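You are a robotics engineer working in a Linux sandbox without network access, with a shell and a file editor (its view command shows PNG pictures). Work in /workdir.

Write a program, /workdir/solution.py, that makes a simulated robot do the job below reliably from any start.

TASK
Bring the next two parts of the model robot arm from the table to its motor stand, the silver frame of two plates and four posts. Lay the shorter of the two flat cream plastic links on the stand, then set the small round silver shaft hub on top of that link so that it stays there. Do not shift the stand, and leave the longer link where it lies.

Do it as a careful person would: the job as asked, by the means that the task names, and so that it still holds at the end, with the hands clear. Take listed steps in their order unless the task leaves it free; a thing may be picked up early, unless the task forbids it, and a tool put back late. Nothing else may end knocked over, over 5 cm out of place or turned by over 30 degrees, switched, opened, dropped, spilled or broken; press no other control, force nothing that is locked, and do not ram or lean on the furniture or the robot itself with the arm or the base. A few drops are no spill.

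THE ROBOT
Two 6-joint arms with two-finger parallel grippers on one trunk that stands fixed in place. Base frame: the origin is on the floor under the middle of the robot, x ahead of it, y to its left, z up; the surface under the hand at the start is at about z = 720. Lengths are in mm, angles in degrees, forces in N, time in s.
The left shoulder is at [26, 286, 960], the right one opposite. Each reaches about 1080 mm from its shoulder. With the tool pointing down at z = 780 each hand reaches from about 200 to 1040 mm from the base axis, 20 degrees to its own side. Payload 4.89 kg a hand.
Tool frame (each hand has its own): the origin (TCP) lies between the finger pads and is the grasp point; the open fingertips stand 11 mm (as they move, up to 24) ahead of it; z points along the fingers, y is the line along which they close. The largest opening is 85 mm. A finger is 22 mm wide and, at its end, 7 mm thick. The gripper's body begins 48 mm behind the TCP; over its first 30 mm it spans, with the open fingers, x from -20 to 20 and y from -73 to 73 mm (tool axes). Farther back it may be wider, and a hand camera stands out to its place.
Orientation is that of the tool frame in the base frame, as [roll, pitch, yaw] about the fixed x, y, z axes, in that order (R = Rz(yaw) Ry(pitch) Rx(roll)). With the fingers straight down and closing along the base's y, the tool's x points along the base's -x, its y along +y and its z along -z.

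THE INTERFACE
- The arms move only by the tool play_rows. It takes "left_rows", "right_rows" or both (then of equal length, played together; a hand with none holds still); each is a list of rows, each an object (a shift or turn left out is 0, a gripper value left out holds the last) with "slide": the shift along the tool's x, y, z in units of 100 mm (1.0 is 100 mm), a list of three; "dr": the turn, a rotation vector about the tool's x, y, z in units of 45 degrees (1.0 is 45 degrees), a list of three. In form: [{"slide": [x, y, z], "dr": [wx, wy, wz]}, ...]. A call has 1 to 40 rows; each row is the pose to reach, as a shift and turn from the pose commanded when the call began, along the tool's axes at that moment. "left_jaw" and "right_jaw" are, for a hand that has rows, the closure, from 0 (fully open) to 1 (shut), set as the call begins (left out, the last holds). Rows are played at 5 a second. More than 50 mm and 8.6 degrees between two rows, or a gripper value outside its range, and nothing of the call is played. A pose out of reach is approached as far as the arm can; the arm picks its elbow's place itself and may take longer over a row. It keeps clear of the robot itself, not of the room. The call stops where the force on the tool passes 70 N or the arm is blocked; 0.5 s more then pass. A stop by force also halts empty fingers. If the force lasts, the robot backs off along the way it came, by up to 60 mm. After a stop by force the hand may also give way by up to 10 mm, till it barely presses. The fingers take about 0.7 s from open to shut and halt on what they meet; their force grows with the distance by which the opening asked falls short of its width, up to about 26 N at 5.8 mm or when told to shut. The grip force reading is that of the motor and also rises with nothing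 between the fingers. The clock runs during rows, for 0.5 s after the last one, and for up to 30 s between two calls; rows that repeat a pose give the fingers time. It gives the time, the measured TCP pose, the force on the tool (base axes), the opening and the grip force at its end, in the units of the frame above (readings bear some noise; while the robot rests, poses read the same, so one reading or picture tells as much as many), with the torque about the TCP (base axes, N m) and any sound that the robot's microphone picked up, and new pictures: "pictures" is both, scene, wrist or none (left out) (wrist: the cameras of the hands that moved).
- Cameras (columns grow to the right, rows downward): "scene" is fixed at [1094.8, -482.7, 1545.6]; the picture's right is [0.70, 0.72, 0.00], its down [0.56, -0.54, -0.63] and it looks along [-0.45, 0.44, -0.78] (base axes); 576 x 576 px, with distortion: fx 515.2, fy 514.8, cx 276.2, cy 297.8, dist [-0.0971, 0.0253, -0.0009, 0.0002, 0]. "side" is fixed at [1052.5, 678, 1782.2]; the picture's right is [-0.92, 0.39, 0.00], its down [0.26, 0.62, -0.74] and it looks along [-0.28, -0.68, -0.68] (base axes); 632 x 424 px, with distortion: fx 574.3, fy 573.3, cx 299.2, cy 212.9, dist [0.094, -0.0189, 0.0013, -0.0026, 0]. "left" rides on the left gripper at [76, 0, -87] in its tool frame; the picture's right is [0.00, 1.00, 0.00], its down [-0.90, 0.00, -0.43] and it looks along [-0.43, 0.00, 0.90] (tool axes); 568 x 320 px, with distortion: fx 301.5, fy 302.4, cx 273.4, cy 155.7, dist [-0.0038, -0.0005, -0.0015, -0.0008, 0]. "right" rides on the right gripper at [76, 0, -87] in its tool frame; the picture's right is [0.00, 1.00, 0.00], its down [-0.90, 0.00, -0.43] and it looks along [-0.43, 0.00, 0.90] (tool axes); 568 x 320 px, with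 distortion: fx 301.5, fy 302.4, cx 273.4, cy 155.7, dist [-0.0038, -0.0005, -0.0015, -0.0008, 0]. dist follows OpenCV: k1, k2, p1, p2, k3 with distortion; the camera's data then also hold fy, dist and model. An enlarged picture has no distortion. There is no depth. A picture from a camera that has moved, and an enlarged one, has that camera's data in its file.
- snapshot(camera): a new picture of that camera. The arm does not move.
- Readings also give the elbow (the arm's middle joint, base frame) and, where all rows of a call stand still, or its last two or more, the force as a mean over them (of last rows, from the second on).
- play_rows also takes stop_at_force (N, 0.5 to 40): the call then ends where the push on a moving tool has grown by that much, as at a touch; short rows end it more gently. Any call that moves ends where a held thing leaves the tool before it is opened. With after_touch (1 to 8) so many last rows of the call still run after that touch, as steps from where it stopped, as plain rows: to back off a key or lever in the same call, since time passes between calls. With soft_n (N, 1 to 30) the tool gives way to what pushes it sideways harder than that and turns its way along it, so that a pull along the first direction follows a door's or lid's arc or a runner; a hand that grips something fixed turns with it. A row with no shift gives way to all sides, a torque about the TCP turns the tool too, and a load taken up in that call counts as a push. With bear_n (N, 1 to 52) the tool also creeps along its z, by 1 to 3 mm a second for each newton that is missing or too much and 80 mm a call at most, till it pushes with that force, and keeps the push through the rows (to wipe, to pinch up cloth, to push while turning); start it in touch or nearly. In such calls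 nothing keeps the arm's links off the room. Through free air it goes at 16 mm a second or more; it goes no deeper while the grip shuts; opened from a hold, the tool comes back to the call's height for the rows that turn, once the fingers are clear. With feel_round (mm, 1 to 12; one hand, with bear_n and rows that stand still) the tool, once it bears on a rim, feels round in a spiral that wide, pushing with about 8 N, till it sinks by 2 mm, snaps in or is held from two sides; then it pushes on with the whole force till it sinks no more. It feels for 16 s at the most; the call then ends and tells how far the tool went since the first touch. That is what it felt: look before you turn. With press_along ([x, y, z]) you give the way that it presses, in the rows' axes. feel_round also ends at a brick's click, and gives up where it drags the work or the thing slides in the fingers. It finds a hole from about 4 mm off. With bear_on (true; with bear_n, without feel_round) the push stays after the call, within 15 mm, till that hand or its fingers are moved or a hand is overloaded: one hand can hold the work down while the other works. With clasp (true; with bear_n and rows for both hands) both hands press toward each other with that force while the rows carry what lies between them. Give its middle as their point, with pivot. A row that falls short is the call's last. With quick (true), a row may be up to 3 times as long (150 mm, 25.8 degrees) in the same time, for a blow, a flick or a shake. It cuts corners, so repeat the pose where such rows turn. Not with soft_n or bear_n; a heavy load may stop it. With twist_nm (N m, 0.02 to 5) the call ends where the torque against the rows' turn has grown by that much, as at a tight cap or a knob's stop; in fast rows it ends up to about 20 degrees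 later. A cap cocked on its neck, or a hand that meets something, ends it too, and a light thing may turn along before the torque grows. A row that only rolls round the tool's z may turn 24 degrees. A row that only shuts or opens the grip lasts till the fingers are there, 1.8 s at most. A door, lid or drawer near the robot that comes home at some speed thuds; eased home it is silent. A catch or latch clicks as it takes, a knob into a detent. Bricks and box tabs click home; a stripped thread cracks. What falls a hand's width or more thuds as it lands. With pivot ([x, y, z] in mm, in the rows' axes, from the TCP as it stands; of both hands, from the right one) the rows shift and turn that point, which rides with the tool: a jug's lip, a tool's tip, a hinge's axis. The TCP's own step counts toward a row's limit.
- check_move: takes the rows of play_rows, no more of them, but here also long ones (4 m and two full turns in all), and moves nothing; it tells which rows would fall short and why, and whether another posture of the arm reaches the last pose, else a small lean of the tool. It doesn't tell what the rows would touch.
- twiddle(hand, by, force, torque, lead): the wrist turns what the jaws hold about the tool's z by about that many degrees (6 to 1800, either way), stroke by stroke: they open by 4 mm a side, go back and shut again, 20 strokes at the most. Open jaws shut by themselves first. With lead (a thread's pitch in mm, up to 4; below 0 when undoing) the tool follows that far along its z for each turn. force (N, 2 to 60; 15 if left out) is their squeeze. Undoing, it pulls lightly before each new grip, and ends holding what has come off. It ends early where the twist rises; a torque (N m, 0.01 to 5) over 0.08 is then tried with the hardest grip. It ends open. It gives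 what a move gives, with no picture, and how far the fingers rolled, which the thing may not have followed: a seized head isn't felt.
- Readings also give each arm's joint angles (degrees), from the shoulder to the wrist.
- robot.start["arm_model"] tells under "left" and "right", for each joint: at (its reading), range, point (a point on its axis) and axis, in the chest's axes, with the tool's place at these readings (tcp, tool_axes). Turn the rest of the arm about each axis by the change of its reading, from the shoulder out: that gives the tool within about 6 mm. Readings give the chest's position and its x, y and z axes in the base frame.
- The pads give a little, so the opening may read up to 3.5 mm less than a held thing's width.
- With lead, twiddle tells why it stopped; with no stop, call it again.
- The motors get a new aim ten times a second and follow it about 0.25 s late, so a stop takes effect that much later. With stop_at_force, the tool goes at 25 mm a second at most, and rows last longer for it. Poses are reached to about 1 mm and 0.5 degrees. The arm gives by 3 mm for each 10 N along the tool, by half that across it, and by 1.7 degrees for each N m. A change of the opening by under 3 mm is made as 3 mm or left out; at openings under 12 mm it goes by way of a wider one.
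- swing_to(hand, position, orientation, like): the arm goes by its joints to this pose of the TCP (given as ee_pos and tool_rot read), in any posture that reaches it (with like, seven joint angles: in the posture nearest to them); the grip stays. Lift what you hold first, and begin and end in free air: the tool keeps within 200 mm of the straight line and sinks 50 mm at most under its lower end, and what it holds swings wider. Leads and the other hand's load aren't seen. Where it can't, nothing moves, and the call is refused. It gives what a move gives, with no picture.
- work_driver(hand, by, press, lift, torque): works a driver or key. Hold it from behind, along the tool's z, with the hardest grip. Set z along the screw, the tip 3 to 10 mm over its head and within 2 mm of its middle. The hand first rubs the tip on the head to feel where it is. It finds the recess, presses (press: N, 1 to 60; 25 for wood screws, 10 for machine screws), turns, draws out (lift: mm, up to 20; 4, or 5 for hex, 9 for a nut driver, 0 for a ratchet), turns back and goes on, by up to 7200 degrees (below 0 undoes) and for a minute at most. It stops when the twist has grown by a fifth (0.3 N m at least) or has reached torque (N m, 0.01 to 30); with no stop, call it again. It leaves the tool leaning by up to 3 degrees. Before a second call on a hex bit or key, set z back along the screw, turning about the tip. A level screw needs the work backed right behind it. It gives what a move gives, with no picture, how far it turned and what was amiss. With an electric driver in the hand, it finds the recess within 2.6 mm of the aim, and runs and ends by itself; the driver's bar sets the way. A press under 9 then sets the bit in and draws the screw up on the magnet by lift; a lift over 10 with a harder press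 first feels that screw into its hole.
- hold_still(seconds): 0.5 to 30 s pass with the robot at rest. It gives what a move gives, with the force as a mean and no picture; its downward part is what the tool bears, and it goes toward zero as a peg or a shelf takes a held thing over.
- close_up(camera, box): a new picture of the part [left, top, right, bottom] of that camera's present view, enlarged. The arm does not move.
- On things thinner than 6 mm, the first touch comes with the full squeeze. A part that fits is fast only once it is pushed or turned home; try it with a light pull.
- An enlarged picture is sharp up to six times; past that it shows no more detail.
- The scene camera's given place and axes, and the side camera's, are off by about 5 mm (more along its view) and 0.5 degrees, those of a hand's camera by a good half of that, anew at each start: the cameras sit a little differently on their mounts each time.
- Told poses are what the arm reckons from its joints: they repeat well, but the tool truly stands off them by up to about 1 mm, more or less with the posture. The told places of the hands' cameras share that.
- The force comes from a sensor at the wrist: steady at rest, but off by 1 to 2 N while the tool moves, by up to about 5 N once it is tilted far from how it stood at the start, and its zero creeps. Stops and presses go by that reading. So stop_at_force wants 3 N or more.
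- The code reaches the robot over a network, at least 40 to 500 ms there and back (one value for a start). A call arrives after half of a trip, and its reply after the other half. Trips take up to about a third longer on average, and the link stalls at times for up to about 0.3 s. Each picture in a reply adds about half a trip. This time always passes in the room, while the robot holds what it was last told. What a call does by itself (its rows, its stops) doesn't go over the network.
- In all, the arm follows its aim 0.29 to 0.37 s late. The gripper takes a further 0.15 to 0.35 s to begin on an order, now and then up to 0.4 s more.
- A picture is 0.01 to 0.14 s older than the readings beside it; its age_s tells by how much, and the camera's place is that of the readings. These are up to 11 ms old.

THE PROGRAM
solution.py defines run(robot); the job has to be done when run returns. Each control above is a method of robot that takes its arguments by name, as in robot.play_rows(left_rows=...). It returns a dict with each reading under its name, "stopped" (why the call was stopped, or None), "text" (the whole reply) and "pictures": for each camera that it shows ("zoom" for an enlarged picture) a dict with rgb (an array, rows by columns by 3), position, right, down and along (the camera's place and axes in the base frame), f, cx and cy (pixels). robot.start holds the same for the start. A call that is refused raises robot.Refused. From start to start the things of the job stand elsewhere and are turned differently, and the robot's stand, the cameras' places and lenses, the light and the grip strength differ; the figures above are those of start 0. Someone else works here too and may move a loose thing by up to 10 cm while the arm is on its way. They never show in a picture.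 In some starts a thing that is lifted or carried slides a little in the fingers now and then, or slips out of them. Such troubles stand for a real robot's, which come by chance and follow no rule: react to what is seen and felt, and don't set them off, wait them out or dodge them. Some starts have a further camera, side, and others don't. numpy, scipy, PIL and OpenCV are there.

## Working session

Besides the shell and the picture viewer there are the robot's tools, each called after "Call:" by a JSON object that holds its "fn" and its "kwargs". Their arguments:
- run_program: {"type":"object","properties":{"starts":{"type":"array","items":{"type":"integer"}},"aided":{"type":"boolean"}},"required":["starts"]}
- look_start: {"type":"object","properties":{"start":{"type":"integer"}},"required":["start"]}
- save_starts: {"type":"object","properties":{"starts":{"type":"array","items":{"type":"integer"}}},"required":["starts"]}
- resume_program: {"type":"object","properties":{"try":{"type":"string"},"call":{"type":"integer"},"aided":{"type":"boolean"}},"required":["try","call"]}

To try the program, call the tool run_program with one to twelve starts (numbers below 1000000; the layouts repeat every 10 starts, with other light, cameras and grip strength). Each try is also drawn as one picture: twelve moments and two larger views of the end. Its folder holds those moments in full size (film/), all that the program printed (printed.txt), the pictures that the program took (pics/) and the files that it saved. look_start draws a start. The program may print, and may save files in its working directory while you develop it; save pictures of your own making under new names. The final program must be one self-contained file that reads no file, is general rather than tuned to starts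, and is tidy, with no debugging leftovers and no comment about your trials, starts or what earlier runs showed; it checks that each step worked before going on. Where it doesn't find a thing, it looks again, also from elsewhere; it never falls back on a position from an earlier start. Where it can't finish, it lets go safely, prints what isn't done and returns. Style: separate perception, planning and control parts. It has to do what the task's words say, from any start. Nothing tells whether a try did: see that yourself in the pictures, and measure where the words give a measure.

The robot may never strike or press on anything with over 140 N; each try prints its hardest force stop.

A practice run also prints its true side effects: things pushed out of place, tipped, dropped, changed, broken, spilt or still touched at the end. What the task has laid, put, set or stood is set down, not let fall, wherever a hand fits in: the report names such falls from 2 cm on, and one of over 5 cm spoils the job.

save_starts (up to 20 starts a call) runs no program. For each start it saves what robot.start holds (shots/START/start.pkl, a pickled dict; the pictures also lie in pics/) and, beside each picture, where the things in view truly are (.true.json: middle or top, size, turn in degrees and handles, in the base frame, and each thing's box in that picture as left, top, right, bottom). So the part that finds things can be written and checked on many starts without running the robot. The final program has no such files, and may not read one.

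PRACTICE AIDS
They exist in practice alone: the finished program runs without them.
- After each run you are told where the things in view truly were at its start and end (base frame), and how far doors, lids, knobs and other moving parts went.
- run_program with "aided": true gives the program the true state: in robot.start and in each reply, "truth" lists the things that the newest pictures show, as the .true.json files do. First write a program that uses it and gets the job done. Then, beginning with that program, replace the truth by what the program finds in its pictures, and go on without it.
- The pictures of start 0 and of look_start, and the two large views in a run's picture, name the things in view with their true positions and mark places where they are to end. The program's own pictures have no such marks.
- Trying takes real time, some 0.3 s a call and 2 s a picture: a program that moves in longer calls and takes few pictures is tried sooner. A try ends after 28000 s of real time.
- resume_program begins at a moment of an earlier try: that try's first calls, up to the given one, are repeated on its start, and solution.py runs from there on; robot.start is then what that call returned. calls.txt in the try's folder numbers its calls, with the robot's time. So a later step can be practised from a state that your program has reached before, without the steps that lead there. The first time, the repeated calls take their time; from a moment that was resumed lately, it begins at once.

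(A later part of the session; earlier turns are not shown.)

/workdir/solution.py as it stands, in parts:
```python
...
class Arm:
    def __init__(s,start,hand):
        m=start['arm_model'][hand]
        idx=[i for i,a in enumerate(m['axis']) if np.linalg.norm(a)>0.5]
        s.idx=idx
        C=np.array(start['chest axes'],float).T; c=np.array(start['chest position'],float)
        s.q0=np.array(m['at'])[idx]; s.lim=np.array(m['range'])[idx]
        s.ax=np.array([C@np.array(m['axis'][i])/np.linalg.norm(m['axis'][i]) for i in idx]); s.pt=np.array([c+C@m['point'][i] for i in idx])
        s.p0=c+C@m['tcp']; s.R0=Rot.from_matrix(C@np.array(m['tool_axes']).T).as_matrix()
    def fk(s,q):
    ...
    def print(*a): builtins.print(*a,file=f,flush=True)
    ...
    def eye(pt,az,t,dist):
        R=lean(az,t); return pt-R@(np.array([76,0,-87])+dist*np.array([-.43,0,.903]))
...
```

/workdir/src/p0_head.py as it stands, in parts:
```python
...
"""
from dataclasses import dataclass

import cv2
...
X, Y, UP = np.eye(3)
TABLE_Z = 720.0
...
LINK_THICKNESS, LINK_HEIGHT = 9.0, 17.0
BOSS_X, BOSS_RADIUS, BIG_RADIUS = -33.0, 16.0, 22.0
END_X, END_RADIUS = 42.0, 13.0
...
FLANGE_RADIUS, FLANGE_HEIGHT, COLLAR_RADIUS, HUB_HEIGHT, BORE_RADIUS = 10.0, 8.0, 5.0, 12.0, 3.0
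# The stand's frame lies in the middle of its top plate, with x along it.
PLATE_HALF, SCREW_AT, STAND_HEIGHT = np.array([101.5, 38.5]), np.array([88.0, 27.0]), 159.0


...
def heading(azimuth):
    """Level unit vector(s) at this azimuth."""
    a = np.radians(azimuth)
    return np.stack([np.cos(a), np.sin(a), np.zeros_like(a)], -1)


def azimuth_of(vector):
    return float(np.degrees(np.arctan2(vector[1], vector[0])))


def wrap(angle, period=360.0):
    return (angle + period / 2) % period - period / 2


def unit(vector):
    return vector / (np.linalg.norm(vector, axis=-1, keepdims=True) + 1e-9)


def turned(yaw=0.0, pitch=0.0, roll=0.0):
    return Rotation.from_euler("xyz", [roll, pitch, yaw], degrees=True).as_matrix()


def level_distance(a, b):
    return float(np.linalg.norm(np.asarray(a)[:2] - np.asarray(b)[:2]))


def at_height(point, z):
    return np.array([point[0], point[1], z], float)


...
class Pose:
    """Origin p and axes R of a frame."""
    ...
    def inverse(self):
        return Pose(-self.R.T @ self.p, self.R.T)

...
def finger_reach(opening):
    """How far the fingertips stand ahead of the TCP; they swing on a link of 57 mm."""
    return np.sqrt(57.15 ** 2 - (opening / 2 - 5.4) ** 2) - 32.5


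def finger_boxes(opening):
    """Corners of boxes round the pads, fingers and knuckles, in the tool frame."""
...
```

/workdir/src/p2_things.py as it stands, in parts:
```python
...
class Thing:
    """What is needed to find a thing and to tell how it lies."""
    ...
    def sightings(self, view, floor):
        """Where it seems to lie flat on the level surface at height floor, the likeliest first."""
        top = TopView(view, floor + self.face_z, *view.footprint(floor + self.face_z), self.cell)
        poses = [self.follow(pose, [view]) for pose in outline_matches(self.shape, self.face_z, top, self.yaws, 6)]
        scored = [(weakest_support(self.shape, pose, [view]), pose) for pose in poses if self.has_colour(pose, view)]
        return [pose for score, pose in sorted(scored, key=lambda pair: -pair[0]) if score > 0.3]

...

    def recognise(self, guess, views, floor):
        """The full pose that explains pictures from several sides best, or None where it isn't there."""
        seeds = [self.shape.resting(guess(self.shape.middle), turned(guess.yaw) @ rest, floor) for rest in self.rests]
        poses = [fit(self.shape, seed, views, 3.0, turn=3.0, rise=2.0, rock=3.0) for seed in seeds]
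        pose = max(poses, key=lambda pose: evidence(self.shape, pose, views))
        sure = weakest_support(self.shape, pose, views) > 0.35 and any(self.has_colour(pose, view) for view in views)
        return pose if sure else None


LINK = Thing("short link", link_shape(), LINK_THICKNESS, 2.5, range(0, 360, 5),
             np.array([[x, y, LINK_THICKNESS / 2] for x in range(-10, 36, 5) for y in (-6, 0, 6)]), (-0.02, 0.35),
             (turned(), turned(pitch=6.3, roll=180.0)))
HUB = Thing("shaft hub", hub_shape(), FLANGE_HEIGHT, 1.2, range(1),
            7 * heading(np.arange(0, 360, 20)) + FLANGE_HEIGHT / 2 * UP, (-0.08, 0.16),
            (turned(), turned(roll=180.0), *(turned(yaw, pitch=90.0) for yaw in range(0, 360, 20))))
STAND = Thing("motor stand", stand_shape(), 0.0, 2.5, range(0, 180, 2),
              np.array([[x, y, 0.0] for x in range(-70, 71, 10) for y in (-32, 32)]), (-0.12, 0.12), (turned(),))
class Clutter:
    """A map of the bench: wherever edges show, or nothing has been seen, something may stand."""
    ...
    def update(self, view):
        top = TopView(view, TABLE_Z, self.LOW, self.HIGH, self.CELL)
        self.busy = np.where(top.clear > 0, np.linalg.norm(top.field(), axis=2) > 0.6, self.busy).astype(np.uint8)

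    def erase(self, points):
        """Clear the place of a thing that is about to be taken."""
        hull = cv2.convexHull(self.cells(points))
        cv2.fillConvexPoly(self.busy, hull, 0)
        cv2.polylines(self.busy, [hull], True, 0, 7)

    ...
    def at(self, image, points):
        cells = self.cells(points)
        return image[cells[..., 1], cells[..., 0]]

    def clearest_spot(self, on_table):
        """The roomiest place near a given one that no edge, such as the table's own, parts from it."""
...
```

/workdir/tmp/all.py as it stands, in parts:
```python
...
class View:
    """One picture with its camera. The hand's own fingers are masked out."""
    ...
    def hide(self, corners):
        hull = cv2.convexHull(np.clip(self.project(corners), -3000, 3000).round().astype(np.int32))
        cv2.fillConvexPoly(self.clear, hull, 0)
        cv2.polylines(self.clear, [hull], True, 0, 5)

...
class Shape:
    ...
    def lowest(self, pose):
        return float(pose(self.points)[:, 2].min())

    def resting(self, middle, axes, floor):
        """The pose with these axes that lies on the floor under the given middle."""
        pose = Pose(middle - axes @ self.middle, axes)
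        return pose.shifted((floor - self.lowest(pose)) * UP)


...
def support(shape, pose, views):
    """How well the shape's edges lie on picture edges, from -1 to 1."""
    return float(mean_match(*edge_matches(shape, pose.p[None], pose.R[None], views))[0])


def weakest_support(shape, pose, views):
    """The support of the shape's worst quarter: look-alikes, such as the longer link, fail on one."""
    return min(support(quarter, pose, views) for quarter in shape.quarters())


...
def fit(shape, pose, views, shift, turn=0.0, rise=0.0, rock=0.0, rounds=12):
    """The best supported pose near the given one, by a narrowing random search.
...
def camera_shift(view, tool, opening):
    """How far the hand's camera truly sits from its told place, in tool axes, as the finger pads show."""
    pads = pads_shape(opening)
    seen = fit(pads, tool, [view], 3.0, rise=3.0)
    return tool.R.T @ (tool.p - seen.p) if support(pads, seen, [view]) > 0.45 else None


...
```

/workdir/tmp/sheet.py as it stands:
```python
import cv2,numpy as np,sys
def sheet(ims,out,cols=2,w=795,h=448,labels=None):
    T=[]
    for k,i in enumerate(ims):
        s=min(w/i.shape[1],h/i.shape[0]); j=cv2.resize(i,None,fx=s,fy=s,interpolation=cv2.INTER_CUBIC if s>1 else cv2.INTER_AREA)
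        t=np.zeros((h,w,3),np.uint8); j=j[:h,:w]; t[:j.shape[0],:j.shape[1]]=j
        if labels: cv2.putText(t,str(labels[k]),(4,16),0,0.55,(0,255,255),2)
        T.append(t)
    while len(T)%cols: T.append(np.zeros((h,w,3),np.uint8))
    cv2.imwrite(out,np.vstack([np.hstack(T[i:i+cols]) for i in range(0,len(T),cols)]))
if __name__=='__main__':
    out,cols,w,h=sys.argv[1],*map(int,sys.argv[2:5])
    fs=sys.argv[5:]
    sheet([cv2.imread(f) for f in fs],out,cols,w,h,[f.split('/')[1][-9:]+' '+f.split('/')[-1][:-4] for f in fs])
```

View /workdir/tmp/a.png

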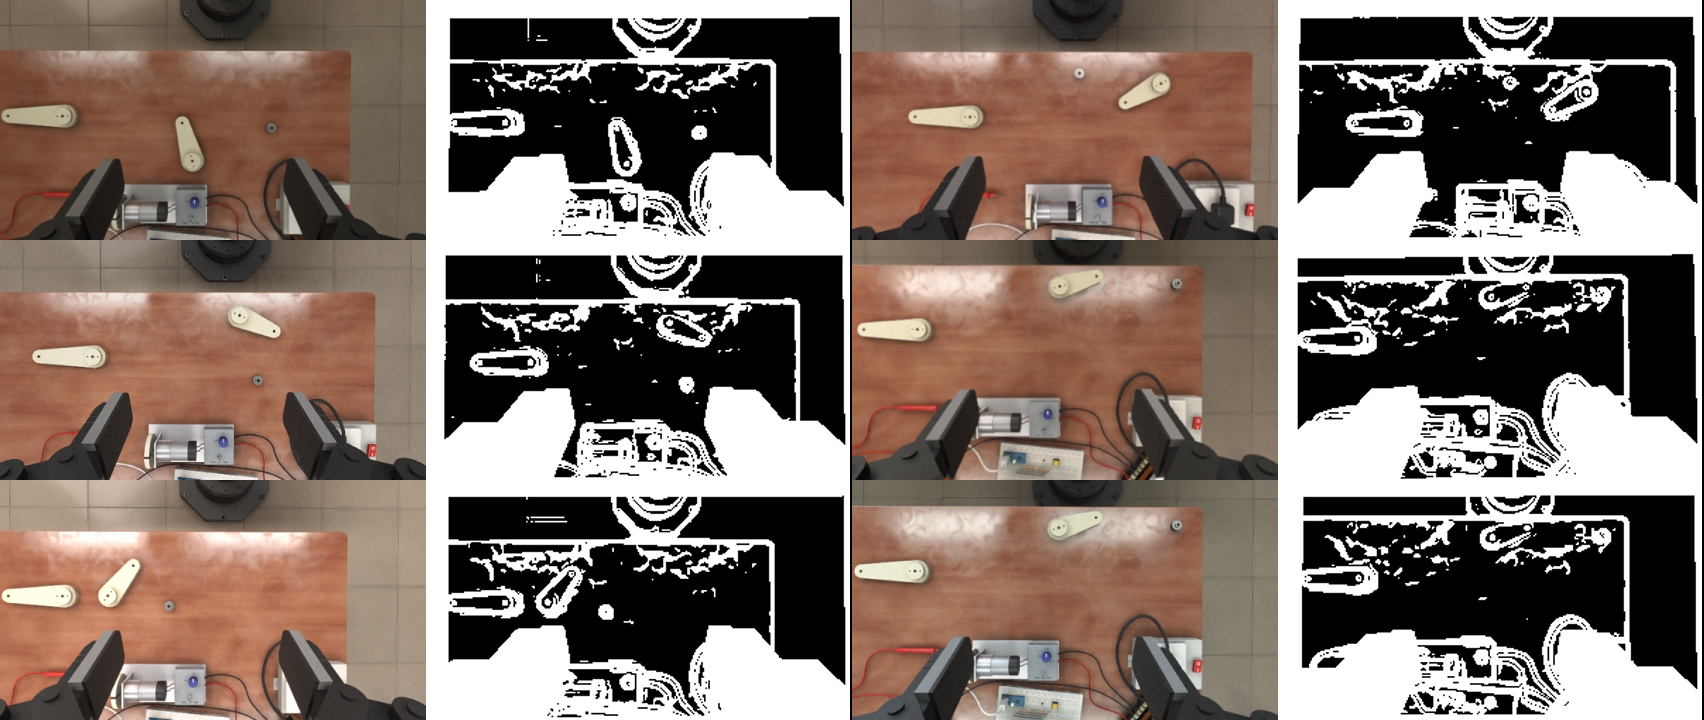

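```bash
cd /workdir; python3 - <<'E'
s=open('src/p2_things.py').read()
s=s.replace('''    def recognise(self, guess, views, floor):
        """The full pose that explains pictures from several sides best, or None where it isn't there."""
        seeds = [self.shape.resting(guess(self.shape.middle), turned(guess.yaw) @ rest, floor) for rest in self.rests]
''','''    def track(self, pose, views):
        """Its present pose if it still shows near the given one, else None."""
        found = self.follow(pose, views)
        return found if support(self.shape, found, views) > 0.4 else None

    def recognise(self, guess, views):
        """The full pose that explains pictures from several sides best, or None where it isn't there."""
        middle, floor = guess(self.shape.middle), self.shape.lowest(guess)
        seeds = [self.shape.resting(middle, turned(guess.yaw) @ rest, floor) for rest in self.rests]
''')
s=s.replace("axis=2) > 0.6, self.busy)","axis=2) > 0.7, self.busy)")
open('src/p2_things.py','w').write(s)
s=open('src/p0_head.py').read()
s=s.replace("from dataclasses import dataclass\n","from dataclasses import dataclass, replace\nfrom itertools import product\n")
s=s.replace('''PLATE_HALF, SCREW_AT, STAND_HEIGHT = np.array([101.5, 38.5]), np.array([88.0, 27.0]), 159.0
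''','''PLATE_HALF, SCREW_AT, PLATE_Z = np.array([101.5, 38.5]), np.array([88.0, 27.0]), TABLE_Z + 159.0

FULL_OPENING = 85.0
CAMERA_AT, CAMERA_LOOKS = np.array([76.0, 0.0, -87.0]), np.array([-0.43, 0.0, 0.903])


class Mishap(Exception):
    """A step went wrong in a way that a new look and another go may mend."""


class Stuck(Exception):
    """The job can't be finished."""
''')
open('src/p0_head.py','w').write(s)
E
cat > src/p3_planning.py <<'E'
# ---------------------------------------------------------------- planning: the arm

POINTING_DOWN = np.diag([1.0, -1.0, -1.0])


@dataclass
class Stance:
    """A tool pose: the TCP, the azimuth that the fingers lean toward, that lean, and a sideways cant.

    At a positive lean the camera is on top. The azimuth isn't wrapped, as it tells how the wrist is wound.
    """
    azimuth: float
    lean: float
    cant: float = 0.0
    p: np.ndarray = None

    @classmethod
    def of(cls, pose, near_azimuth):
        azimuth, cant, pitch = Rotation.from_matrix(pose.R @ POINTING_DOWN).as_euler("ZXY", degrees=True)
        return cls(near_azimuth + wrap(azimuth - near_azimuth), -pitch, cant, pose.p)

    @property
    def R(self):
        turn = Rotation.from_euler("ZXY", [self.azimuth, self.cant, -self.lean], degrees=True)
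        return turn.as_matrix() @ POINTING_DOWN

    @property
    def pose(self):
        return Pose(self.p, self.R)

    def corner(self, opening):
        """The point between the fingertips' lowest corners, in the tool frame."""
        return np.array([-11.0 * np.clip(self.lean / 10, -1, 1), 0.0, finger_reach(opening)])

    def bringing(self, local, point):
        """The same angles, with a point of the tool frame brought to a point of the base frame."""
        return replace(self, p=point - self.R @ local)

    def shifted(self, shift):
        return replace(self, p=self.p + shift)

    def at_least(self, z):
        return replace(self, p=at_height(self.p, max(self.p[2], z)))

    def steps_to(self, goal, pace):
        start, end = (np.r_[stance.azimuth, stance.lean, stance.cant, stance.p] for stance in (self, goal))
        count = int(max(np.linalg.norm((end - start)[:3]) / 7, np.linalg.norm((end - start)[3:]) / pace)) + 1
        return [Stance(*step[:3], step[3:]) for step in np.linspace(start, end, count + 1)[1:]]


class Arm:
    """The right arm's kinematics, to tell which stances it reaches in its present kind of posture."""

    def __init__(self, start):
        model = start["arm_model"]["right"]
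        chest = Pose(np.array(start["chest position"], float), np.array(start["chest axes"], float).T)
        joints = np.linalg.norm(model["axis"], axis=1) > 0.5
        self.home, self.ranges = np.array(model["at"])[joints], np.array(model["range"])[joints]
        self.axes, self.points = unit(np.array(model["axis"])[joints]) @ chest.R.T, chest(model["point"])[joints]
        self.tool = chest @ Pose(np.array(model["tcp"], float),
                                 Rotation.from_matrix(np.array(model["tool_axes"]).T).as_matrix())

    def forward(self, angles):
        """The tool's pose, and each joint's axis and a point on it."""
        link, axes, points = Pose(np.zeros(3), np.eye(3)), [], []
        turns = Rotation.from_rotvec(self.axes * (angles - self.home)[:, None], degrees=True).as_matrix()
        for axis, point, turn in zip(self.axes, self.points, turns):
            axes.append(link.R @ axis)
            points.append(link(point))
            link = link @ Pose(point - turn @ point, turn)
        return link @ self.tool, np.array(axes), np.array(points)

    def reaches(self, stance):
        goal, bearing = stance.pose, azimuth_of(stance.p - self.points[0]) - 10
        angles = np.array([bearing, 40, 80, 130, 90, 180 - stance.azimuth + bearing])
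        for _ in range(15):
            tool, axes, points = self.forward(angles)
            error = np.r_[goal.p - tool.p, 300 * Rotation.from_matrix(goal.R @ tool.R.T).as_rotvec()]
            if np.linalg.norm(error) < 0.5:
                within = (angles > self.ranges[:, 0] + 4) & (angles < self.ranges[:, 1] - 4)
                return bool(within.all() and angles[2] > 18)
            jacobian = np.vstack([np.cross(axes, tool.p - points).T, 300 * axes.T])
            step = np.degrees(np.linalg.solve(jacobian.T @ jacobian + 25 * np.eye(6), jacobian.T @ error))
            angles = angles + step * min(1.0, 20 / np.abs(step).max())
        return False


def hand_points(opening):
    """Points on the outside of the fingers, the gripper, its camera and the wrist, in the tool frame."""
    ring = heading(np.arange(0, 360, 30))
    camera = CAMERA_AT + 22 * np.array(list(product((-1, 1), repeat=3)))
    return np.vstack([*finger_boxes(opening), camera, 45 * ring - 90 * UP, 45 * ring - 150 * UP,
                      60 * ring - 210 * UP, 60 * ring - 270 * UP])


# ---------------------------------------------------------------- planning: grasps and routes

@dataclass(eq=False)
class Hold:
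    """Where the pads may meet a thing, in its frame. A round place has no fixed closing direction."""
    centre: np.ndarray
    width: float
    across: np.ndarray
    cost: float

    def directions(self, pose):
        """Closing directions in the base frame, each with a cost."""
        if self.across is not None:
            return [(turned(slew) @ pose.R @ self.across, abs(slew)) for slew in (0, 6, -6)]
        if 25 < pose.tilt < 155:
            return [(turned(slew) @ unit(np.cross(UP, pose.R[:, 2])), abs(slew)) for slew in (0, 6, -6)]
        return [(heading(azimuth), 0) for azimuth in range(0, 180, 10)]


WAIST = Hold(np.array([-3.0, 0, LINK_THICKNESS / 2]), 38.5, Y, 0)
BIG_END = Hold(np.array([BOSS_X, 0, LINK_THICKNESS / 2]), 2 * BIG_RADIUS, Y, 10)
NECK = Hold(np.array([25.0, 0, LINK_THICKNESS / 2]), 31.5, Y, 25)
BOSS = Hold(np.array([BOSS_X, 0, (LINK_THICKNESS + LINK_HEIGHT) / 2]), 2 * BOSS_RADIUS, None, 30)
FLANGE = Hold(FLANGE_HEIGHT / 2 * UP, 2 * FLANGE_RADIUS, None, 0)

DELIVER, TURN_OVER, PUT_ASIDE = "deliver", "turn over", "put aside"
STEEPEST_LEAN, STEEPEST_BACKWARD_LEAN = 50.0, -35.0


@dataclass
class Grasp:
    """A way to take a thing: sink is how far the fingertips go below the middle of the hold."""
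    hold: Hold
    angles: Stance
    sink: float
    purpose: str

    @property
    def opening(self):
        return self.hold.width + (20.0 if self.purpose == DELIVER else 14.0)

    def stance(self, pose):
        """Where the tool stands with the fingers shut on the thing at this pose."""
        back = 0.25 * self.sink * np.sign(self.angles.lean) * heading(self.angles.azimuth)
        corner = pose(self.hold.centre) - self.sink * UP - back
        return self.angles.bringing(self.angles.corner(self.hold.width), corner)


def righting(thing, axis):
    """The lean at which a held thing, with this z axis in the tool frame, is best set down; and its tilt then."""
    leans = np.arange(STEEPEST_BACKWARD_LEAN, STEEPEST_LEAN + 1)
    upward = axis[0] * np.sin(np.radians(leans)) - axis[2] * np.cos(np.radians(leans))
    tilts = np.degrees(np.arccos(np.clip(upward if thing is HUB else np.abs(upward), -1, 1)))
    return leans[np.argmin(tilts)], tilts.min()


class Planner:
    """Chooses stances that the arm reaches and that keep clear of the stand and the clutter."""

    def __init__(self, arm):
        self.arm, self.clutter, self.stand = arm, Clutter(), None

    def hits_stand(self, stance, opening):
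        if self.stand is None:
            return False
        points = self.stand.inverse()(stance.pose(hand_points(opening)))
        return bool(((np.abs(points[:, :2]) < PLATE_HALF + 12).all(1) & (points[:, 2] < -12)).any())

    def crowding(self, stance, opening, room):
        """How much of the hand comes low over places where something may stand."""
        points = stance.pose(hand_points(opening))
        depth = np.clip(1 - (points[:, 2] - TABLE_Z) / Clutter.HEIGHT, 0, 1)
        return 12 * float(np.sum(depth ** 2 * np.clip(1 - self.clutter.at(room, points) / 10, 0, 1)))

    def first_possible(self, options, opening, rise=0.0):
        """The cheapest of (cost, stance, ...) options that the arm can take, there and higher by rise."""
        for option in sorted(options, key=lambda option: option[0]):
            stance = option[1]
            if (not self.hits_stand(stance, opening) and self.arm.reaches(stance)
                    and self.arm.reaches(stance.shifted(rise * UP))):
                return option
        raise Mishap("the arm can't reach the place")

    def viewpoint(self, target, distance, azimuth, aside=0.0):
        """A stance whose camera has the target in the clear upper middle of its picture, or aside of it."""
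        options = []
        for turn, lean, farther in product(range(-180, 181, 15), (25, 35, 45, 55), (0, 60, 150)):
            sight = CAMERA_AT + (distance + farther) * (CAMERA_LOOKS + 0.1 * X) + aside * Y
            options.append((0.3 * abs(turn) + lean + 0.3 * farther, Stance(azimuth + turn, lean).bringing(sight, target)))
        return self.first_possible(options, FULL_OPENING)[1]

    def delivery(self, seat, along=None):
        """The least leaning angles at which the hand reaches a seat, heading about along it if that is given."""
        options = []
        for azimuth, lean in product(range(20, 341, 5), range(25, int(STEEPEST_LEAN) + 1, 5)):
            askew = 0.02 * azimuth if along is None else abs(wrap(azimuth - along, 180))
            angles = Stance(azimuth, lean)
            stance = angles.bringing(angles.corner(WAIST.width), seat + 12 * heading(azimuth))
            options.append((lean + max(0.2 * askew, askew - 16), stance))
        return self.first_possible(options, FULL_OPENING, rise=70.0)[1]

    def grasp(self, thing, pose, delivery, failed):
        """The best grasp; failed lists the stances at which the fingers were blocked before."""
        room, options = self.clutter.room(), []
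        for grasp, cost in self.grasp_options(thing, pose, delivery):
            stance = grasp.stance(pose)
            cost += self.crowding(stance, grasp.opening, room) + 0.05 * abs(stance.azimuth - delivery.azimuth)
            cost += sum(100 for other in failed if level_distance(other.p, stance.p) < 12
                        and abs(wrap(other.azimuth - stance.azimuth, 180)) < 25)
            options.append((cost, stance, grasp))
        return self.first_possible(options, 60.0, rise=70.0)[2]

    def grasp_options(self, thing, pose, delivery):
        holds = [FLANGE] if thing is HUB else [WAIST, BIG_END, NECK] + [BOSS] * (pose.tilt < 20)
        leans = {STEEPEST_BACKWARD_LEAN, 0.0, 25.0, delivery.lean, STEEPEST_LEAN}
        for hold in holds:
            floor = pose([BOSS_X, 0, LINK_THICKNESS])[2] if hold is BOSS else thing.shape.lowest(pose)
            sink = min(pose(hold.centre)[2] - floor - 0.4, 13.0)
            for (across, slew), way, lean in product(hold.directions(pose), range(-1, 4), leans):
                across = across * (-1) ** way
                azimuth = wrap(azimuth_of(across) + 90 - 180 * way) + 180 * way
                angles = Stance(azimuth, lean, float(np.clip(-np.degrees(np.arcsin(across[2])), -30, 30)))
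                if pose.tilt == 0 and lean == delivery.lean and hold is not BOSS:
                    purpose, cost = DELIVER, 0.0
                elif (hold is BIG_END and lean == STEEPEST_LEAN and pose.tilt > 165
                      and heading(azimuth) @ pose.R[:, 0] > 0):
                    purpose, cost = TURN_OVER, 0.0
                else:
                    purpose = PUT_ASIDE
                    cost = 60 + 0.1 * abs(lean) + 0.5 * righting(thing, angles.R.T @ pose.R[:, 2])[1]
                if -20 < azimuth < 400:
                    yield Grasp(hold, angles, sink, purpose), cost + hold.cost + slew

    def near_stand(self, start, end):
        """Whether the hand may pass over the stand between two places."""
        line = np.linspace(start, end, 20)
        return self.stand is None or np.linalg.norm((line - self.stand.p)[:, :2], axis=1).min() < 230

    def route(self, start, goal):
        """Waypoints that cross the bench above everything on it."""
        height = PLATE_Z + 75 if self.near_stand(start.p, goal.p) else TABLE_Z + Clutter.HEIGHT + 45
        return [start.at_least(height), goal.at_least(height), goal]

    def carry_route(self, start, goal):
        """Waypoints for a load: it is turned first, and stays no higher than what it has to pass."""
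        def passing_height(point):
            if self.near_stand(point, point):
                return max(PLATE_Z + 60, goal.p[2])
            return TABLE_Z + (55 if self.clutter.at(room, point) > 75 else Clutter.HEIGHT + 45)

        room = self.clutter.room()
        line = np.linspace(start.p, goal.p, int(level_distance(start.p, goal.p) / 35) + 2)
        needed = np.array([passing_height(point) for point in line])
        gaps = np.linalg.norm(line[:, None, :2] - line[None, :, :2], axis=2)
        heights = np.max(needed - 1.5 * gaps, axis=1)
        heights[0] = max(heights[0], start.p[2])
        return [start.at_least(heights[0]), *(replace(goal, p=at_height(*place)) for place in zip(line, heights)), goal]

    def putting_aside(self, thing, held, spot, azimuth):
        """The stance that sets a held thing on the table at a spot, as nearly right way up as it can."""
        room, lean, options = self.clutter.room(), righting(thing, held.R[:, 2])[0], []
        for turn in range(-180, 181, 15):
            stance = Stance(azimuth + turn, lean).bringing(held(thing.shape.middle), spot)
            stance = stance.shifted((TABLE_Z - lowest_of_load(thing, held, stance)) * UP)
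            askew = abs(wrap(stance.azimuth - 90, 180))
            options.append((self.crowding(stance, 60.0, room) + 0.1 * abs(turn) + 0.3 * askew, stance))
        return self.first_possible(options, 60.0, rise=100.0)[1]


def lowest_of_load(thing, held, stance):
    return thing.shape.lowest(stance.pose @ held)


def lies_well(link, stand):
    """Whether the link lies flat and boss up on the top plate, with both ends well inside it."""
    ends = (stand.inverse() @ link)([[BOSS_X, 0, 0], [END_X, 0, 0]])
    return link.tilt == 0 and bool((np.abs(ends) < np.append(PLATE_HALF - 10, 5)).all())


def sits_well(hub, link):
    """Whether the hub stands upright in the middle of the link's boss."""
    offset = hub.p - link([BOSS_X, 0, LINK_HEIGHT])
    return hub.tilt == 0 and np.linalg.norm(offset[:2]) < 5 and abs(offset[2]) < 6


E
cat > src/p4_control.py <<'E'
# ---------------------------------------------------------------- control

LEFT_PARKING = np.array([400.0, 520.0, 1150.0])
TOUCH_FORCE = 4.0


def tool_pose(reading, hand):
    roll, pitch, yaw = reading[hand + "_tool_rot"]
    return Pose(np.array(reading[hand + "_ee_pos"], float), turned(yaw, pitch, roll))


def row(step):
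    return {"slide": (step.p / 100).tolist(), "dr": (Rotation.from_matrix(step.R).as_rotvec(degrees=True) / 45).tolist()}


def park_left_arm(robot):
    tool = tool_pose(robot.start, "left")
    way = np.linspace(tool.p, LEFT_PARKING, int(np.linalg.norm(LEFT_PARKING - tool.p) / 40) + 2)[1:]
    robot.play_rows(left_rows=[row(tool.inverse() @ Pose(point, tool.R)) for point in way])


class Hand:
    """The right hand with its camera. It raises Mishap where it is blocked or loses its load."""

    def __init__(self, robot):
        self.robot, self.reading = robot, robot.start
        self.load_width = None
        self.camera_shifts = []

    @property
    def tool(self):
        return tool_pose(self.reading, "right")

    @property
    def stance(self):
        joints = self.reading["right_joint angles"]
        return Stance.of(self.tool, 180 + joints[0] - joints[-1])

    @property
    def opening(self):
        return self.reading["right_opening"]

    def play(self, poses, **options):
        """Plays one call and tells whether it was stopped."""
        rows = [row(self.tool.inverse() @ pose) for pose in poses]
        self.reading = self.robot.play_rows(right_rows=rows, **options)
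        stopped = self.reading["stopped"] or ""
        if self.load_width is not None and ("left the tool" in stopped or self.opening < 0.6 * self.load_width):
            self.load_width = None
            raise Mishap("the part slipped out of the fingers")
        return bool(stopped)

    def follow(self, path, **options):
        poses = [stance.pose for stance in path]
        return any(self.play(poses[k:k + 40], **options) for k in range(0, len(poses), 40))

    def move(self, *waypoints, opening=None, pace=40.0):
        path = [self.stance]
        for waypoint in waypoints:
            steps = path[-1].steps_to(waypoint, pace)
            if len(steps) > 1 or np.linalg.norm(waypoint.p - path[-1].p) > 2 or waypoint is waypoints[-1]:
                path += steps
        jaw = {} if opening is None else {"right_jaw": 1 - opening / FULL_OPENING}
        if self.follow(path[1:], **jaw) or np.linalg.norm(self.tool.p - waypoints[-1].p) > 12:
            raise Mishap("the arm didn't get to where it should")

    def rise(self, height):
        self.move(self.stance.shifted(height * UP), pace=15.0)

    def feel(self, goal, slow_for=8.0):
        """Goes toward the goal, the last stretch slowly, and tells whether a touch ended that."""
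        start = self.stance
        way = goal.p - start.p
        near = goal.shifted(-unit(way) * min(slow_for, np.linalg.norm(way)))
        return self.follow(start.steps_to(near, 5.0) + near.steps_to(goal, 2.0), stop_at_force=TOUCH_FORCE)

    def grip(self):
        self.play([self.tool] * 2, right_jaw=1.0)
        self.load_width = self.opening

    def release(self, opening):
        self.load_width = None
        self.play([self.tool] * 2, right_jaw=1 - min(opening / FULL_OPENING, 1.0))

    def view(self, picture):
        shift = np.median(self.camera_shifts, axis=0) if self.camera_shifts else np.zeros(3)
        return View({**picture, "position": picture["position"] + self.tool.R @ shift}, self.tool, self.opening)

    def look(self):
        picture = self.robot.snapshot(camera="right")["pictures"]["right"]
        if self.opening > FULL_OPENING - 2 and len(self.camera_shifts) < 5:
            shift = camera_shift(View(picture), self.tool, self.opening)
            self.camera_shifts += [] if shift is None else [shift]
        return self.view(picture)

    def look_closely(self, point, radius):
        """An enlarged picture of what lies within a radius of a point."""
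        lens = self.robot.start["pictures"]["right"]
        x, y, z = self.tool.inverse()(point) - CAMERA_AT
        depth = CAMERA_LOOKS @ [x, y, z]
        middle = np.array([y, np.cross(CAMERA_LOOKS, Y) @ [x, y, z]]) * lens["f"] / depth + [lens["cx"], lens["cy"]]
        size, half = np.array(lens["rgb"].shape[1::-1]), min(radius * lens["f"] / depth, 150)
        middle = np.clip(middle, half, size - half)
        box = np.r_[middle - half, middle + half].round().astype(int).tolist()
        return self.view(self.robot.close_up(camera="right", box=box)["pictures"]["zoom"])


E
cat > src/p5_job.py <<'E'
# ---------------------------------------------------------------- the job

# Places to look at, each with the azimuth to look along: first an overview, then the same from elsewhere.
TABLE_VIEWS = [(620, -330, 90), (620, -100, 90), (620, 130, 90)]
MORE_TABLE_VIEWS = [(560, 100, 180), (560, -250, 180), (800, -100, 45), (480, -100, 135), (600, -500, 135)]
STAND_VIEWS = [(980, -80, 60), (950, -280, 45), (900, 150, 60), (750, -100, 90), (750, -400, 90), (700, 200, 90)]
ROUNDS = 8


class Job:
    def __init__(self, robot):
        self.robot, self.hand, self.plan = robot, Hand(robot), Planner(Arm(robot.start))
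        self.guesses = {LINK: [], HUB: []}   # where each part was last seen or left
        self.on_table = None                 # a place known to be bare table
        self.laid_link = None                # the link's pose once it lies well on the stand
        self.load = None                     # the part in the hand, with its pose in the tool frame
        self.blocked = []

    def do(self):
        park_left_arm(self.robot)
        self.survey()
        for _ in range(ROUNDS):
            try:
                thing = self.next_part()
                if thing is None:
                    return
                self.bring(thing)
            except Mishap as mishap:
                self.recover(mishap)
        if self.next_part() is not None:
            raise Stuck("too many tries went wrong")

    # Looking

    def go(self, stance, opening=FULL_OPENING):
        self.hand.move(*self.plan.route(self.hand.stance, stance), opening=opening)

    def look_at(self, target, distance, azimuth):
        self.go(self.plan.viewpoint(np.asarray(target, float), distance, azimuth))
        return self.hand.look()

    def look_at_table(self, x, y, azimuth):
        view = self.look_at([x, y, TABLE_Z], 400.0, azimuth)
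        self.plan.clutter.update(view)
        return view

    def survey(self):
        views = [self.look_at_table(*place) for place in TABLE_VIEWS]
        for thing in self.guesses:
            scored = [(weakest_support(thing.shape, pose, [view]), pose)
                      for view in views for pose in thing.sightings(view, TABLE_Z)]
            self.guesses[thing] = [pose for _, pose in sorted(scored, key=lambda pair: -pair[0])][:2]

    def look_over_stand(self):
        """Finds the stand and gives a picture of its whole top."""
        def guesses():
            if self.plan.stand is not None:
                yield self.plan.stand
            for x, y, azimuth in STAND_VIEWS:
                yield from STAND.sightings(self.look_at([x, y, PLATE_Z], 340.0, azimuth), PLATE_Z)[:1]

        for guess in guesses():
            view = self.look_at(guess.p, 250.0, self.plan.delivery(guess.p, guess.yaw).azimuth)
            stand = STAND.track(guess, [view])
            if stand is not None and weakest_support(STAND.shape, stand, [view]) > 0.2:
                self.plan.stand = stand
                return view
        raise Stuck("the stand wasn't found")

    def examine(self, thing, guess):
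        """Looks at a part from two sides and gives its pose, or None where it isn't there."""
        middle, views = guess(thing.shape.middle), []
        for aside in (95.0, -95.0):
            self.go(self.plan.viewpoint(middle, 225.0, min(self.hand.stance.azimuth, 120), aside))
            views.append(self.hand.look_closely(middle, thing.shape.size + 28))
        pose = thing.recognise(guess, views)
        return None if pose is None else settled(thing, pose)

    def find(self, thing):
        def guesses():
            yield from self.guesses[thing]
            for last in self.guesses[thing][:1]:
                yield from thing.sightings(self.look_at_table(*last.p[:2], 90), TABLE_Z)[:2]
            for place in TABLE_VIEWS + MORE_TABLE_VIEWS:
                yield from thing.sightings(self.look_at_table(*place), TABLE_Z)[:2]

        for guess in guesses():
            pose = self.examine(thing, guess)
            if pose is not None:
                self.guesses[thing] = [pose]
                return pose
        raise Stuck(f"the {thing.name} wasn't found")

    def next_part(self):
        """Inspects the stand and tells which part isn't in place yet, if any."""
        view = self.look_over_stand()
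        if self.laid_link is not None:
            self.laid_link = LINK.track(self.laid_link, [view])
        if self.laid_link is None:
            link = self.part_on_stand(LINK, view, [PLATE_Z])
            if link is None or not lies_well(link, self.plan.stand):
                return LINK
            self.laid_link = link
        hub = self.part_on_stand(HUB, view, PLATE_Z + np.array([LINK_HEIGHT, LINK_THICKNESS, 0.0]))
        return None if hub is not None and sits_well(hub, self.laid_link) else HUB

    def part_on_stand(self, thing, view, floors):
        for floor in floors:
            for guess in thing.sightings(view, floor)[:2]:
                if (np.abs(self.plan.stand.inverse()(guess.p)[:2]) < PLATE_HALF + 10).all():
                    pose = self.examine(thing, guess)
                    if pose is not None:
                        self.guesses[thing] = [pose]
                        return pose
        return None

    # Handling

    def seat(self, thing):
        """Where on the stand a part belongs."""
        return self.plan.stand.p if thing is LINK else self.laid_link([BOSS_X, 0, LINK_HEIGHT])

    def bring(self, thing):
        delivery = self.plan.delivery(self.seat(thing), self.plan.stand.yaw if thing is LINK else None)
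        for _ in range(ROUNDS):
            try:
                pose = self.find(thing)
                if self.on_table is None:
                    self.on_table = at_height(pose.p, TABLE_Z)
                self.plan.clutter.erase(pose(thing.shape.points))
                grasp = self.plan.grasp(thing, pose, delivery, self.blocked)
                self.pick(thing, pose, grasp)
                if grasp.purpose == DELIVER:
                    break
                self.put_aside()
            except Mishap as mishap:
                self.recover(mishap)
        else:
            raise Stuck(f"the {thing.name} couldn't be picked up the right way")
        self.deliver(delivery.azimuth)

    def pick(self, thing, pose, grasp):
        hand = self.hand
        self.go(grasp.stance(pose).shifted(70 * UP), grasp.opening)
        blocked = hand.feel(grasp.stance(pose).shifted((grasp.sink + 22) * UP), slow_for=0.0)
        if not blocked:
            now = thing.track(pose, [hand.look()])
            if now is None or level_distance(now.p, pose.p) > 8 or abs(wrap(now.yaw - pose.yaw)) > 6 and thing is LINK:
                raise Mishap(f"the {thing.name} is no longer where it was")
            pose = now
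        aim = grasp.stance(pose)
        closing_drop = (finger_reach(grasp.hold.width) - finger_reach(grasp.opening)) * np.cos(np.radians(aim.lean))
        if not blocked and hand.feel(aim.shifted(-(closing_drop + 3) * UP)):
            aim = replace(aim, p=at_height(aim.p, hand.tool.p[2] + closing_drop + 1.0))
            blocked = aim.p[2] > grasp.stance(pose).p[2] + max(grasp.sink - 2, 5)
        if blocked:
            self.blocked.append(grasp.stance(pose))
            raise Mishap(f"something is in the way of the fingers at the {thing.name}")
        hand.move(aim)
        hand.grip()
        if abs(hand.opening - grasp.hold.width) > 5:
            hand.release(grasp.opening)
            self.blocked.append(grasp.stance(pose))
            raise Mishap(f"the fingers didn't close on the {thing.name}")
        self.load = thing, hand.tool.inverse() @ pose
        hand.rise(25.0)
        if not self.check_load(hand.look()):
            raise Mishap(f"the {thing.name} doesn't sit well in the fingers")

    def check_load(self, view):
        """Measures how the part sits in the fingers and tells whether it still shows there."""
        thing, held = self.load
        rock = 3.0 if thing is LINK else 0.0
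        pose = fit(thing.shape, self.hand.tool @ held, [view], 2.5, turn=rock, rise=rock / 2, rock=rock)
        shows = support(thing.shape, pose, [view]) > 0.25
        if shows:
            self.load = thing, self.hand.tool.inverse() @ pose
            view.hide(pose(thing.shape.points))
        return shows

    def over(self, angles, seat):
        """The stance that brings the load's footing onto a seat."""
        thing, held = self.load
        stance = angles.bringing(held(FOOTING[thing]), seat)
        return stance.shifted((seat[2] - lowest_of_load(thing, held, stance)) * UP)

    def deliver(self, azimuth):
        hand, thing = self.hand, self.load[0]
        angles = Stance(azimuth, hand.stance.lean)
        base = self.plan.stand if thing is LINK else self.laid_link
        lookout = self.over(angles, at_height(base.p - 33 * heading(azimuth), self.seat(thing)[2] + 18))
        hand.move(*self.plan.carry_route(hand.stance, lookout))
        view = hand.look()
        self.check_load(view)
        base = (STAND if thing is LINK else LINK).track(base, [view])
        if base is None:
            raise Mishap(f"the place for the {thing.name} is no longer where it was")
        if thing is LINK:
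            self.plan.stand = base
        else:
            self.laid_link = base
        self.set_down(self.over(angles, self.seat(thing)))

    def set_down(self, stance):
        """Lowers the load till it touches, and lets go."""
        hand, (thing, held) = self.hand, self.load
        hand.move(stance.shifted(10 * UP), pace=20.0)
        if not hand.feel(stance.shifted(-10 * UP), slow_for=20.0):
            raise Mishap(f"nothing bears the {thing.name}")
        self.guesses[thing] = [hand.tool @ held]
        self.load = None
        hand.release(hand.opening + 16)
        hand.rise(35.0)

    def put_aside(self):
        hand, (thing, held) = self.hand, self.load
        spot = self.plan.clutter.clearest_spot(self.on_table)
        stance = self.plan.putting_aside(thing, held, spot, hand.stance.azimuth)
        hand.move(*self.plan.carry_route(hand.stance, stance.shifted(30 * UP)))
        self.set_down(stance)

    def recover(self, mishap):
        """Brings the hand into free air, empty."""
        print(f"Trying again: {mishap}.")
        for _ in range(3):
            if self.load is not None and self.hand.load_width is None:
                thing, held = self.load
                self.guesses[thing], self.load = [thing.shape.resting((self.hand.tool @ held).p, turned(), TABLE_Z)], None
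            try:
                if self.load is not None:
                    self.put_aside()
                else:
                    self.hand.rise(30.0)
                return
            except Mishap as further:
                print(f"Trying again: {further}.")
        raise Stuck("the hand couldn't be freed")

    def withdraw(self):
        if self.load is not None:
            self.recover("the part has to be put down")
        self.go(Stance(self.hand.stance.azimuth, 25.0, p=np.array([600.0, -250.0, 1100.0])))


FOOTING = {LINK: np.array([-5.0, 0.0, 0.0]), HUB: np.zeros(3)}


def settled(thing, pose):
    """A pose that is upright but for the error of measuring, made exactly level."""
    if pose.tilt > (3.5 if thing is LINK else 12.0):
        return pose
    middle = pose(thing.shape.middle)
    return Pose(middle - turned(pose.yaw) @ thing.shape.middle, turned(pose.yaw))


def run(robot):
    job = Job(robot)
    try:
        job.do()
        print("Done: the short link lies on the stand and the shaft hub stands on it.")
    except (Stuck, Mishap, robot.Refused) as reason:
        left = "the shaft hub isn't on the link" if job.laid_link is not None else "neither part is in place"
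        print(f"Not done, {left}: {reason}.")
    try:
        job.withdraw()
    except (Stuck, Mishap, robot.Refused) as reason:
        print(f"The hand couldn't be withdrawn: {reason}.")
E
cat > tmp/dev_tail.py <<'E'


# ---- development wrapper (not part of the final file)
_run = run
def run(robot):
    import pickle, time, traceback, sys
    log = []; tr = open('trace.txt', 'w'); last = {}
    np.set_printoptions(precision=1, suppress=True, linewidth=200)
    def note(*a): print(*a, file=tr, flush=True)
    def where():
        f = sys._getframe(2); n = []
        while f:
            if f.f_code.co_name not in ('play', 'follow', '<genexpr>', 'run', 'do', 'w', 'go', '<module>', 'guesses', '<listcomp>') and f.f_globals is globals(): n.append(f.f_code.co_name)
            f = f.f_back
        return '/'.join(n[::-1][-3:])
    class Proxy:
        start = robot.start; Refused = robot.Refused
        def __getattr__(s, name):
            def w(**k):
                r = getattr(robot, name)(**k); tag = where()
                if 'right_ee_pos' in r: last.update({a: b for a, b in r.items() if a.startswith('right') or a == 'time_s'})
                e = dict(last); e.update(r); e['tag'] = tag; e['call'] = len(log) + 1; e.pop('text', None); log.append(e)
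                if name == 'play_rows':
                    j = r['right_joint angles']; st = Stance.of(tool_pose(r, 'right'), 180 + j[0] - j[-1])
                    note(len(log), r['time_s'], tag, st.p, '%.0f %.0f %.0f' % (st.azimuth, st.lean, st.cant), 'w', r['right_opening'], 'Fz', r['right_ft_force'][2], 'corner %.1f' % st.pose(st.corner(r['right_opening']))[2], (r['stopped'] or '')[:75], r.get('heard', ''))
                else: note(len(log), name, tag)
                for t in r.get('truth', []):
                    if t['name'] in ('short link', 'shaft hub', 'motor stand'):
                        v = (t['centre'], t['yaw'], t['tilt'], t['foot_top_z'])
                        if last.get(t['name']) != v: note('     TRUE', t['name'], *v)
                        last[t['name']] = v
                return r
            return w
    def spy(cls, name, show):
        fn = getattr(cls, name)
        def w(*a, **k):
            t = time.process_time(); out = fn(*a, **k); note('   ', name, show(out, *a), '(%.1fs)' % (time.process_time() - t)); return out
        setattr(cls, name, w)
    def ps(p): return 'None' if p is None else '%s y%.0f t%.1f' % (p.p, p.yaw, p.tilt)
    def sup(th, p, v): return '' if p is None else ' s%.2f w%.2f' % (support(th.shape, p, v), weakest_support(th.shape, p, v))
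    if not hasattr(Thing, '_spied'):
        Thing._spied = True
        spy(Thing, 'sightings', lambda o, th, v, z: '%s z%d ' % (th.name, z) + '; '.join(ps(p) + sup(th, p, [v]) for p in o))
        spy(Thing, 'recognise', lambda o, th, g, v, *a: th.name + ' ' + ps(o) + sup(th, o, v))
        spy(Thing, 'track', lambda o, th, g, v: th.name + ' ' + ps(o) + sup(th, o, v))
        spy(Job, 'check_load', lambda o, j, v: str(o) + ' ' + ps(j.hand.tool @ j.load[1]))
        spy(Planner, 'grasp', lambda o, *a: '%s w%.0f az%.0f lean%.0f cant%.0f sink%.1f' % (o.purpose, o.hold.width, o.angles.azimuth, o.angles.lean, o.angles.cant, o.sink))
        spy(Planner, 'delivery', lambda o, *a: 'az%.0f lean%.0f' % (o.azimuth, o.lean))
        spy(Job, 'recover', lambda o, j, m: 'RECOVERED from ' + str(m))
    try:
        (test if 'test' in globals() else _run)(Proxy())
    except Exception:
        note(traceback.format_exc()); print(traceback.format_exc()[-600:])
    finally:
        pickle.dump(log, open('log.pkl', 'wb'))
E
cat > build.sh <<'E'
#!/bin/bash
# build.sh [final|dev [extra file]]
cd /workdir
if [ "$1" = final ]; then cat src/p*.py > solution.py; else cat src/p*.py $2 tmp/dev_tail.py > solution.py; fi
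python3 -c "import ast;ast.parse(open('solution.py').read())" && wc -l solution.py
E
chmod +x build.sh; ./build.sh dev
cat > tmp/t8.py <<'E'
from common import *
st=pickle.load(open('/workdir/shots/0/start.pkl','rb')); print(st['right_joint angles'],st['arm_model']['right']['range'])
P=Planner(Arm(st))
for x,y,az in TABLE_VIEWS+MORE_TABLE_VIEWS: t=time.time(); print(P.viewpoint(np.array([x,y,720.]),400,az),round(time.time()-t,2))
for x,y,az in STAND_VIEWS: t=time.time(); print(P.viewpoint(np.array([x,y,879.]),340,az),round(time.time()-t,2))
for x in (947,997,1047):
  for y in (-146,-46):
    c=np.array([x,y,879.]); t=time.time(); d=P.delivery(c,-98); h=P.delivery(c+[0,0,17]+28*heading(d.azimuth)); print(x,y,d.azimuth,d.lean,h.azimuth,h.lean,round(time.time()-t,2),[(v.azimuth,v.lean,v.p[2].round()) for v in (P.viewpoint(c,250,d.azimuth),P.viewpoint(c,225,d.azimuth,95),P.viewpoint(c,225,d.azimuth,-95))])
E
cd tmp; python3 t8.py
```

```text
1232 solution.py
[-1.9, -5.5, 0.0, 98.3, 92.8, 90.0, -1.9] [[-170.0, 170.0], [-95.0, 112.0], [0.0, 0.0], [2.0, 164.0], [-66.0, 273.0], [-170.0, 170.0], [-175.0, 175.0]]
Stance(azimuth=90, lean=25, cant=0.0, p=array([ 620. , -395.1,  992.2])) 0.01
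Stance(azimuth=90, lean=25, cant=0.0, p=array([ 620. , -165.1,  992.2])) 0.01
Stance(azimuth=90, lean=25, cant=0.0, p=array([620. ,  64.9, 992.2])) 0.01
Stance(azimuth=180, lean=25, cant=0.0, p=array([625.1, 100. , 992.2])) 0.01
Stance(azimuth=180, lean=25, cant=0.0, p=array([ 625.1, -250. ,  992.2])) 0.01
Stance(azimuth=45, lean=25, cant=0.0, p=array([ 753.9, -146.1,  992.2])) 0.01
Stance(azimuth=135, lean=25, cant=0.0, p=array([ 526.1, -146.1,  992.2])) 0.01
Stance(azimuth=135, lean=25, cant=0.0, p=array([ 646.1, -546.1,  992.2])) 0.01
Stance(azimuth=45, lean=25, cant=0.0, p=array([ 937.4, -122.6, 1093.7])) 0.01
Stance(azimuth=45, lean=25, cant=0.0, p=array([ 907.4, -322.6, 1093.7])) 0.01
Stance(azimuth=60, lean=35, cant=0.0, p=array([ 851.7,   66.4, 1080. ])) 0.02
Stance(azimuth=90, lean=25, cant=0.0, p=array([ 750. , -160.2, 1093.7])) 0.01
Stance(azimuth=90, lean=25, cant=0.0, p=array([ 750. , -460.2, 1093.7])) 0.01
Stance(azimuth=90, lean=25, cant=0.0, p=array([ 700. ,  139.8, 1093.7])) 0.01
947 -146 75 25 20 25 0.03 [(75, 25, np.float64(1007.0)), (75, 25, np.float64(984.0)), (45, 25, np.float64(984.0))]
947 -46 65 30 30 30 0.22 [(65, 25, np.float64(1007.0)), (65, 25, np.float64(984.0)), (50, 25, np.float64(984.0))]
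997 -146 60 35 20 35 0.42 [(60, 25, np.float64(1007.0)), (60, 25, np.float64(984.0)), (30, 25, np.float64(984.0))]
997 -46 65 45 30 45 0.77 [(50, 25, np.float64(1007.0)), (65, 25, np.float64(984.0)), (20, 25, np.float64(984.0))]
1047 -146 55 50 25 50 1.07 [(25, 25, np.float64(1007.0)), (55, 25, np.float64(984.0)), (25, 35, np.float64(973.0))]Traceback (most recent call last):
  File "/workdir/tmp/t8.py", line 8, in <module>
    c=np.array([x,y,879.]); t=time.time(); d=P.delivery(c,-98); h=P.delivery(c+[0,0,17]+28*heading(d.azimuth)); print(x,y,d.azimuth,d.lean,h.azimuth,h.lean,round(time.time()-t,2),[(v.azimuth,v.lean,v.p[2].round()) for v in (P.viewpoint(c,250,d.azimuth),P.viewpoint(c,225,d.azimuth,95),P.viewpoint(c,225,d.azimuth,-95))])
                                                                  ~~~~~~~~~~^^^^^^^^^^^^^^^^^^^^^^^^^^^^^^^^^^
  File "/workdir/tmp/all.py", line 718, in delivery
    return self.first_possible(options, FULL_OPENING, rise=70.0)[1]
           ~~~~~~~~~~~~~~~~~~~^^^^^^^^^^^^^^^^^^^^^^^^^^^^^^^^^^
  File "/workdir/tmp/all.py", line 700, in first_possible
    raise Mishap("the arm can't reach the place")
common.Mishap: the arm can't reach the place
```

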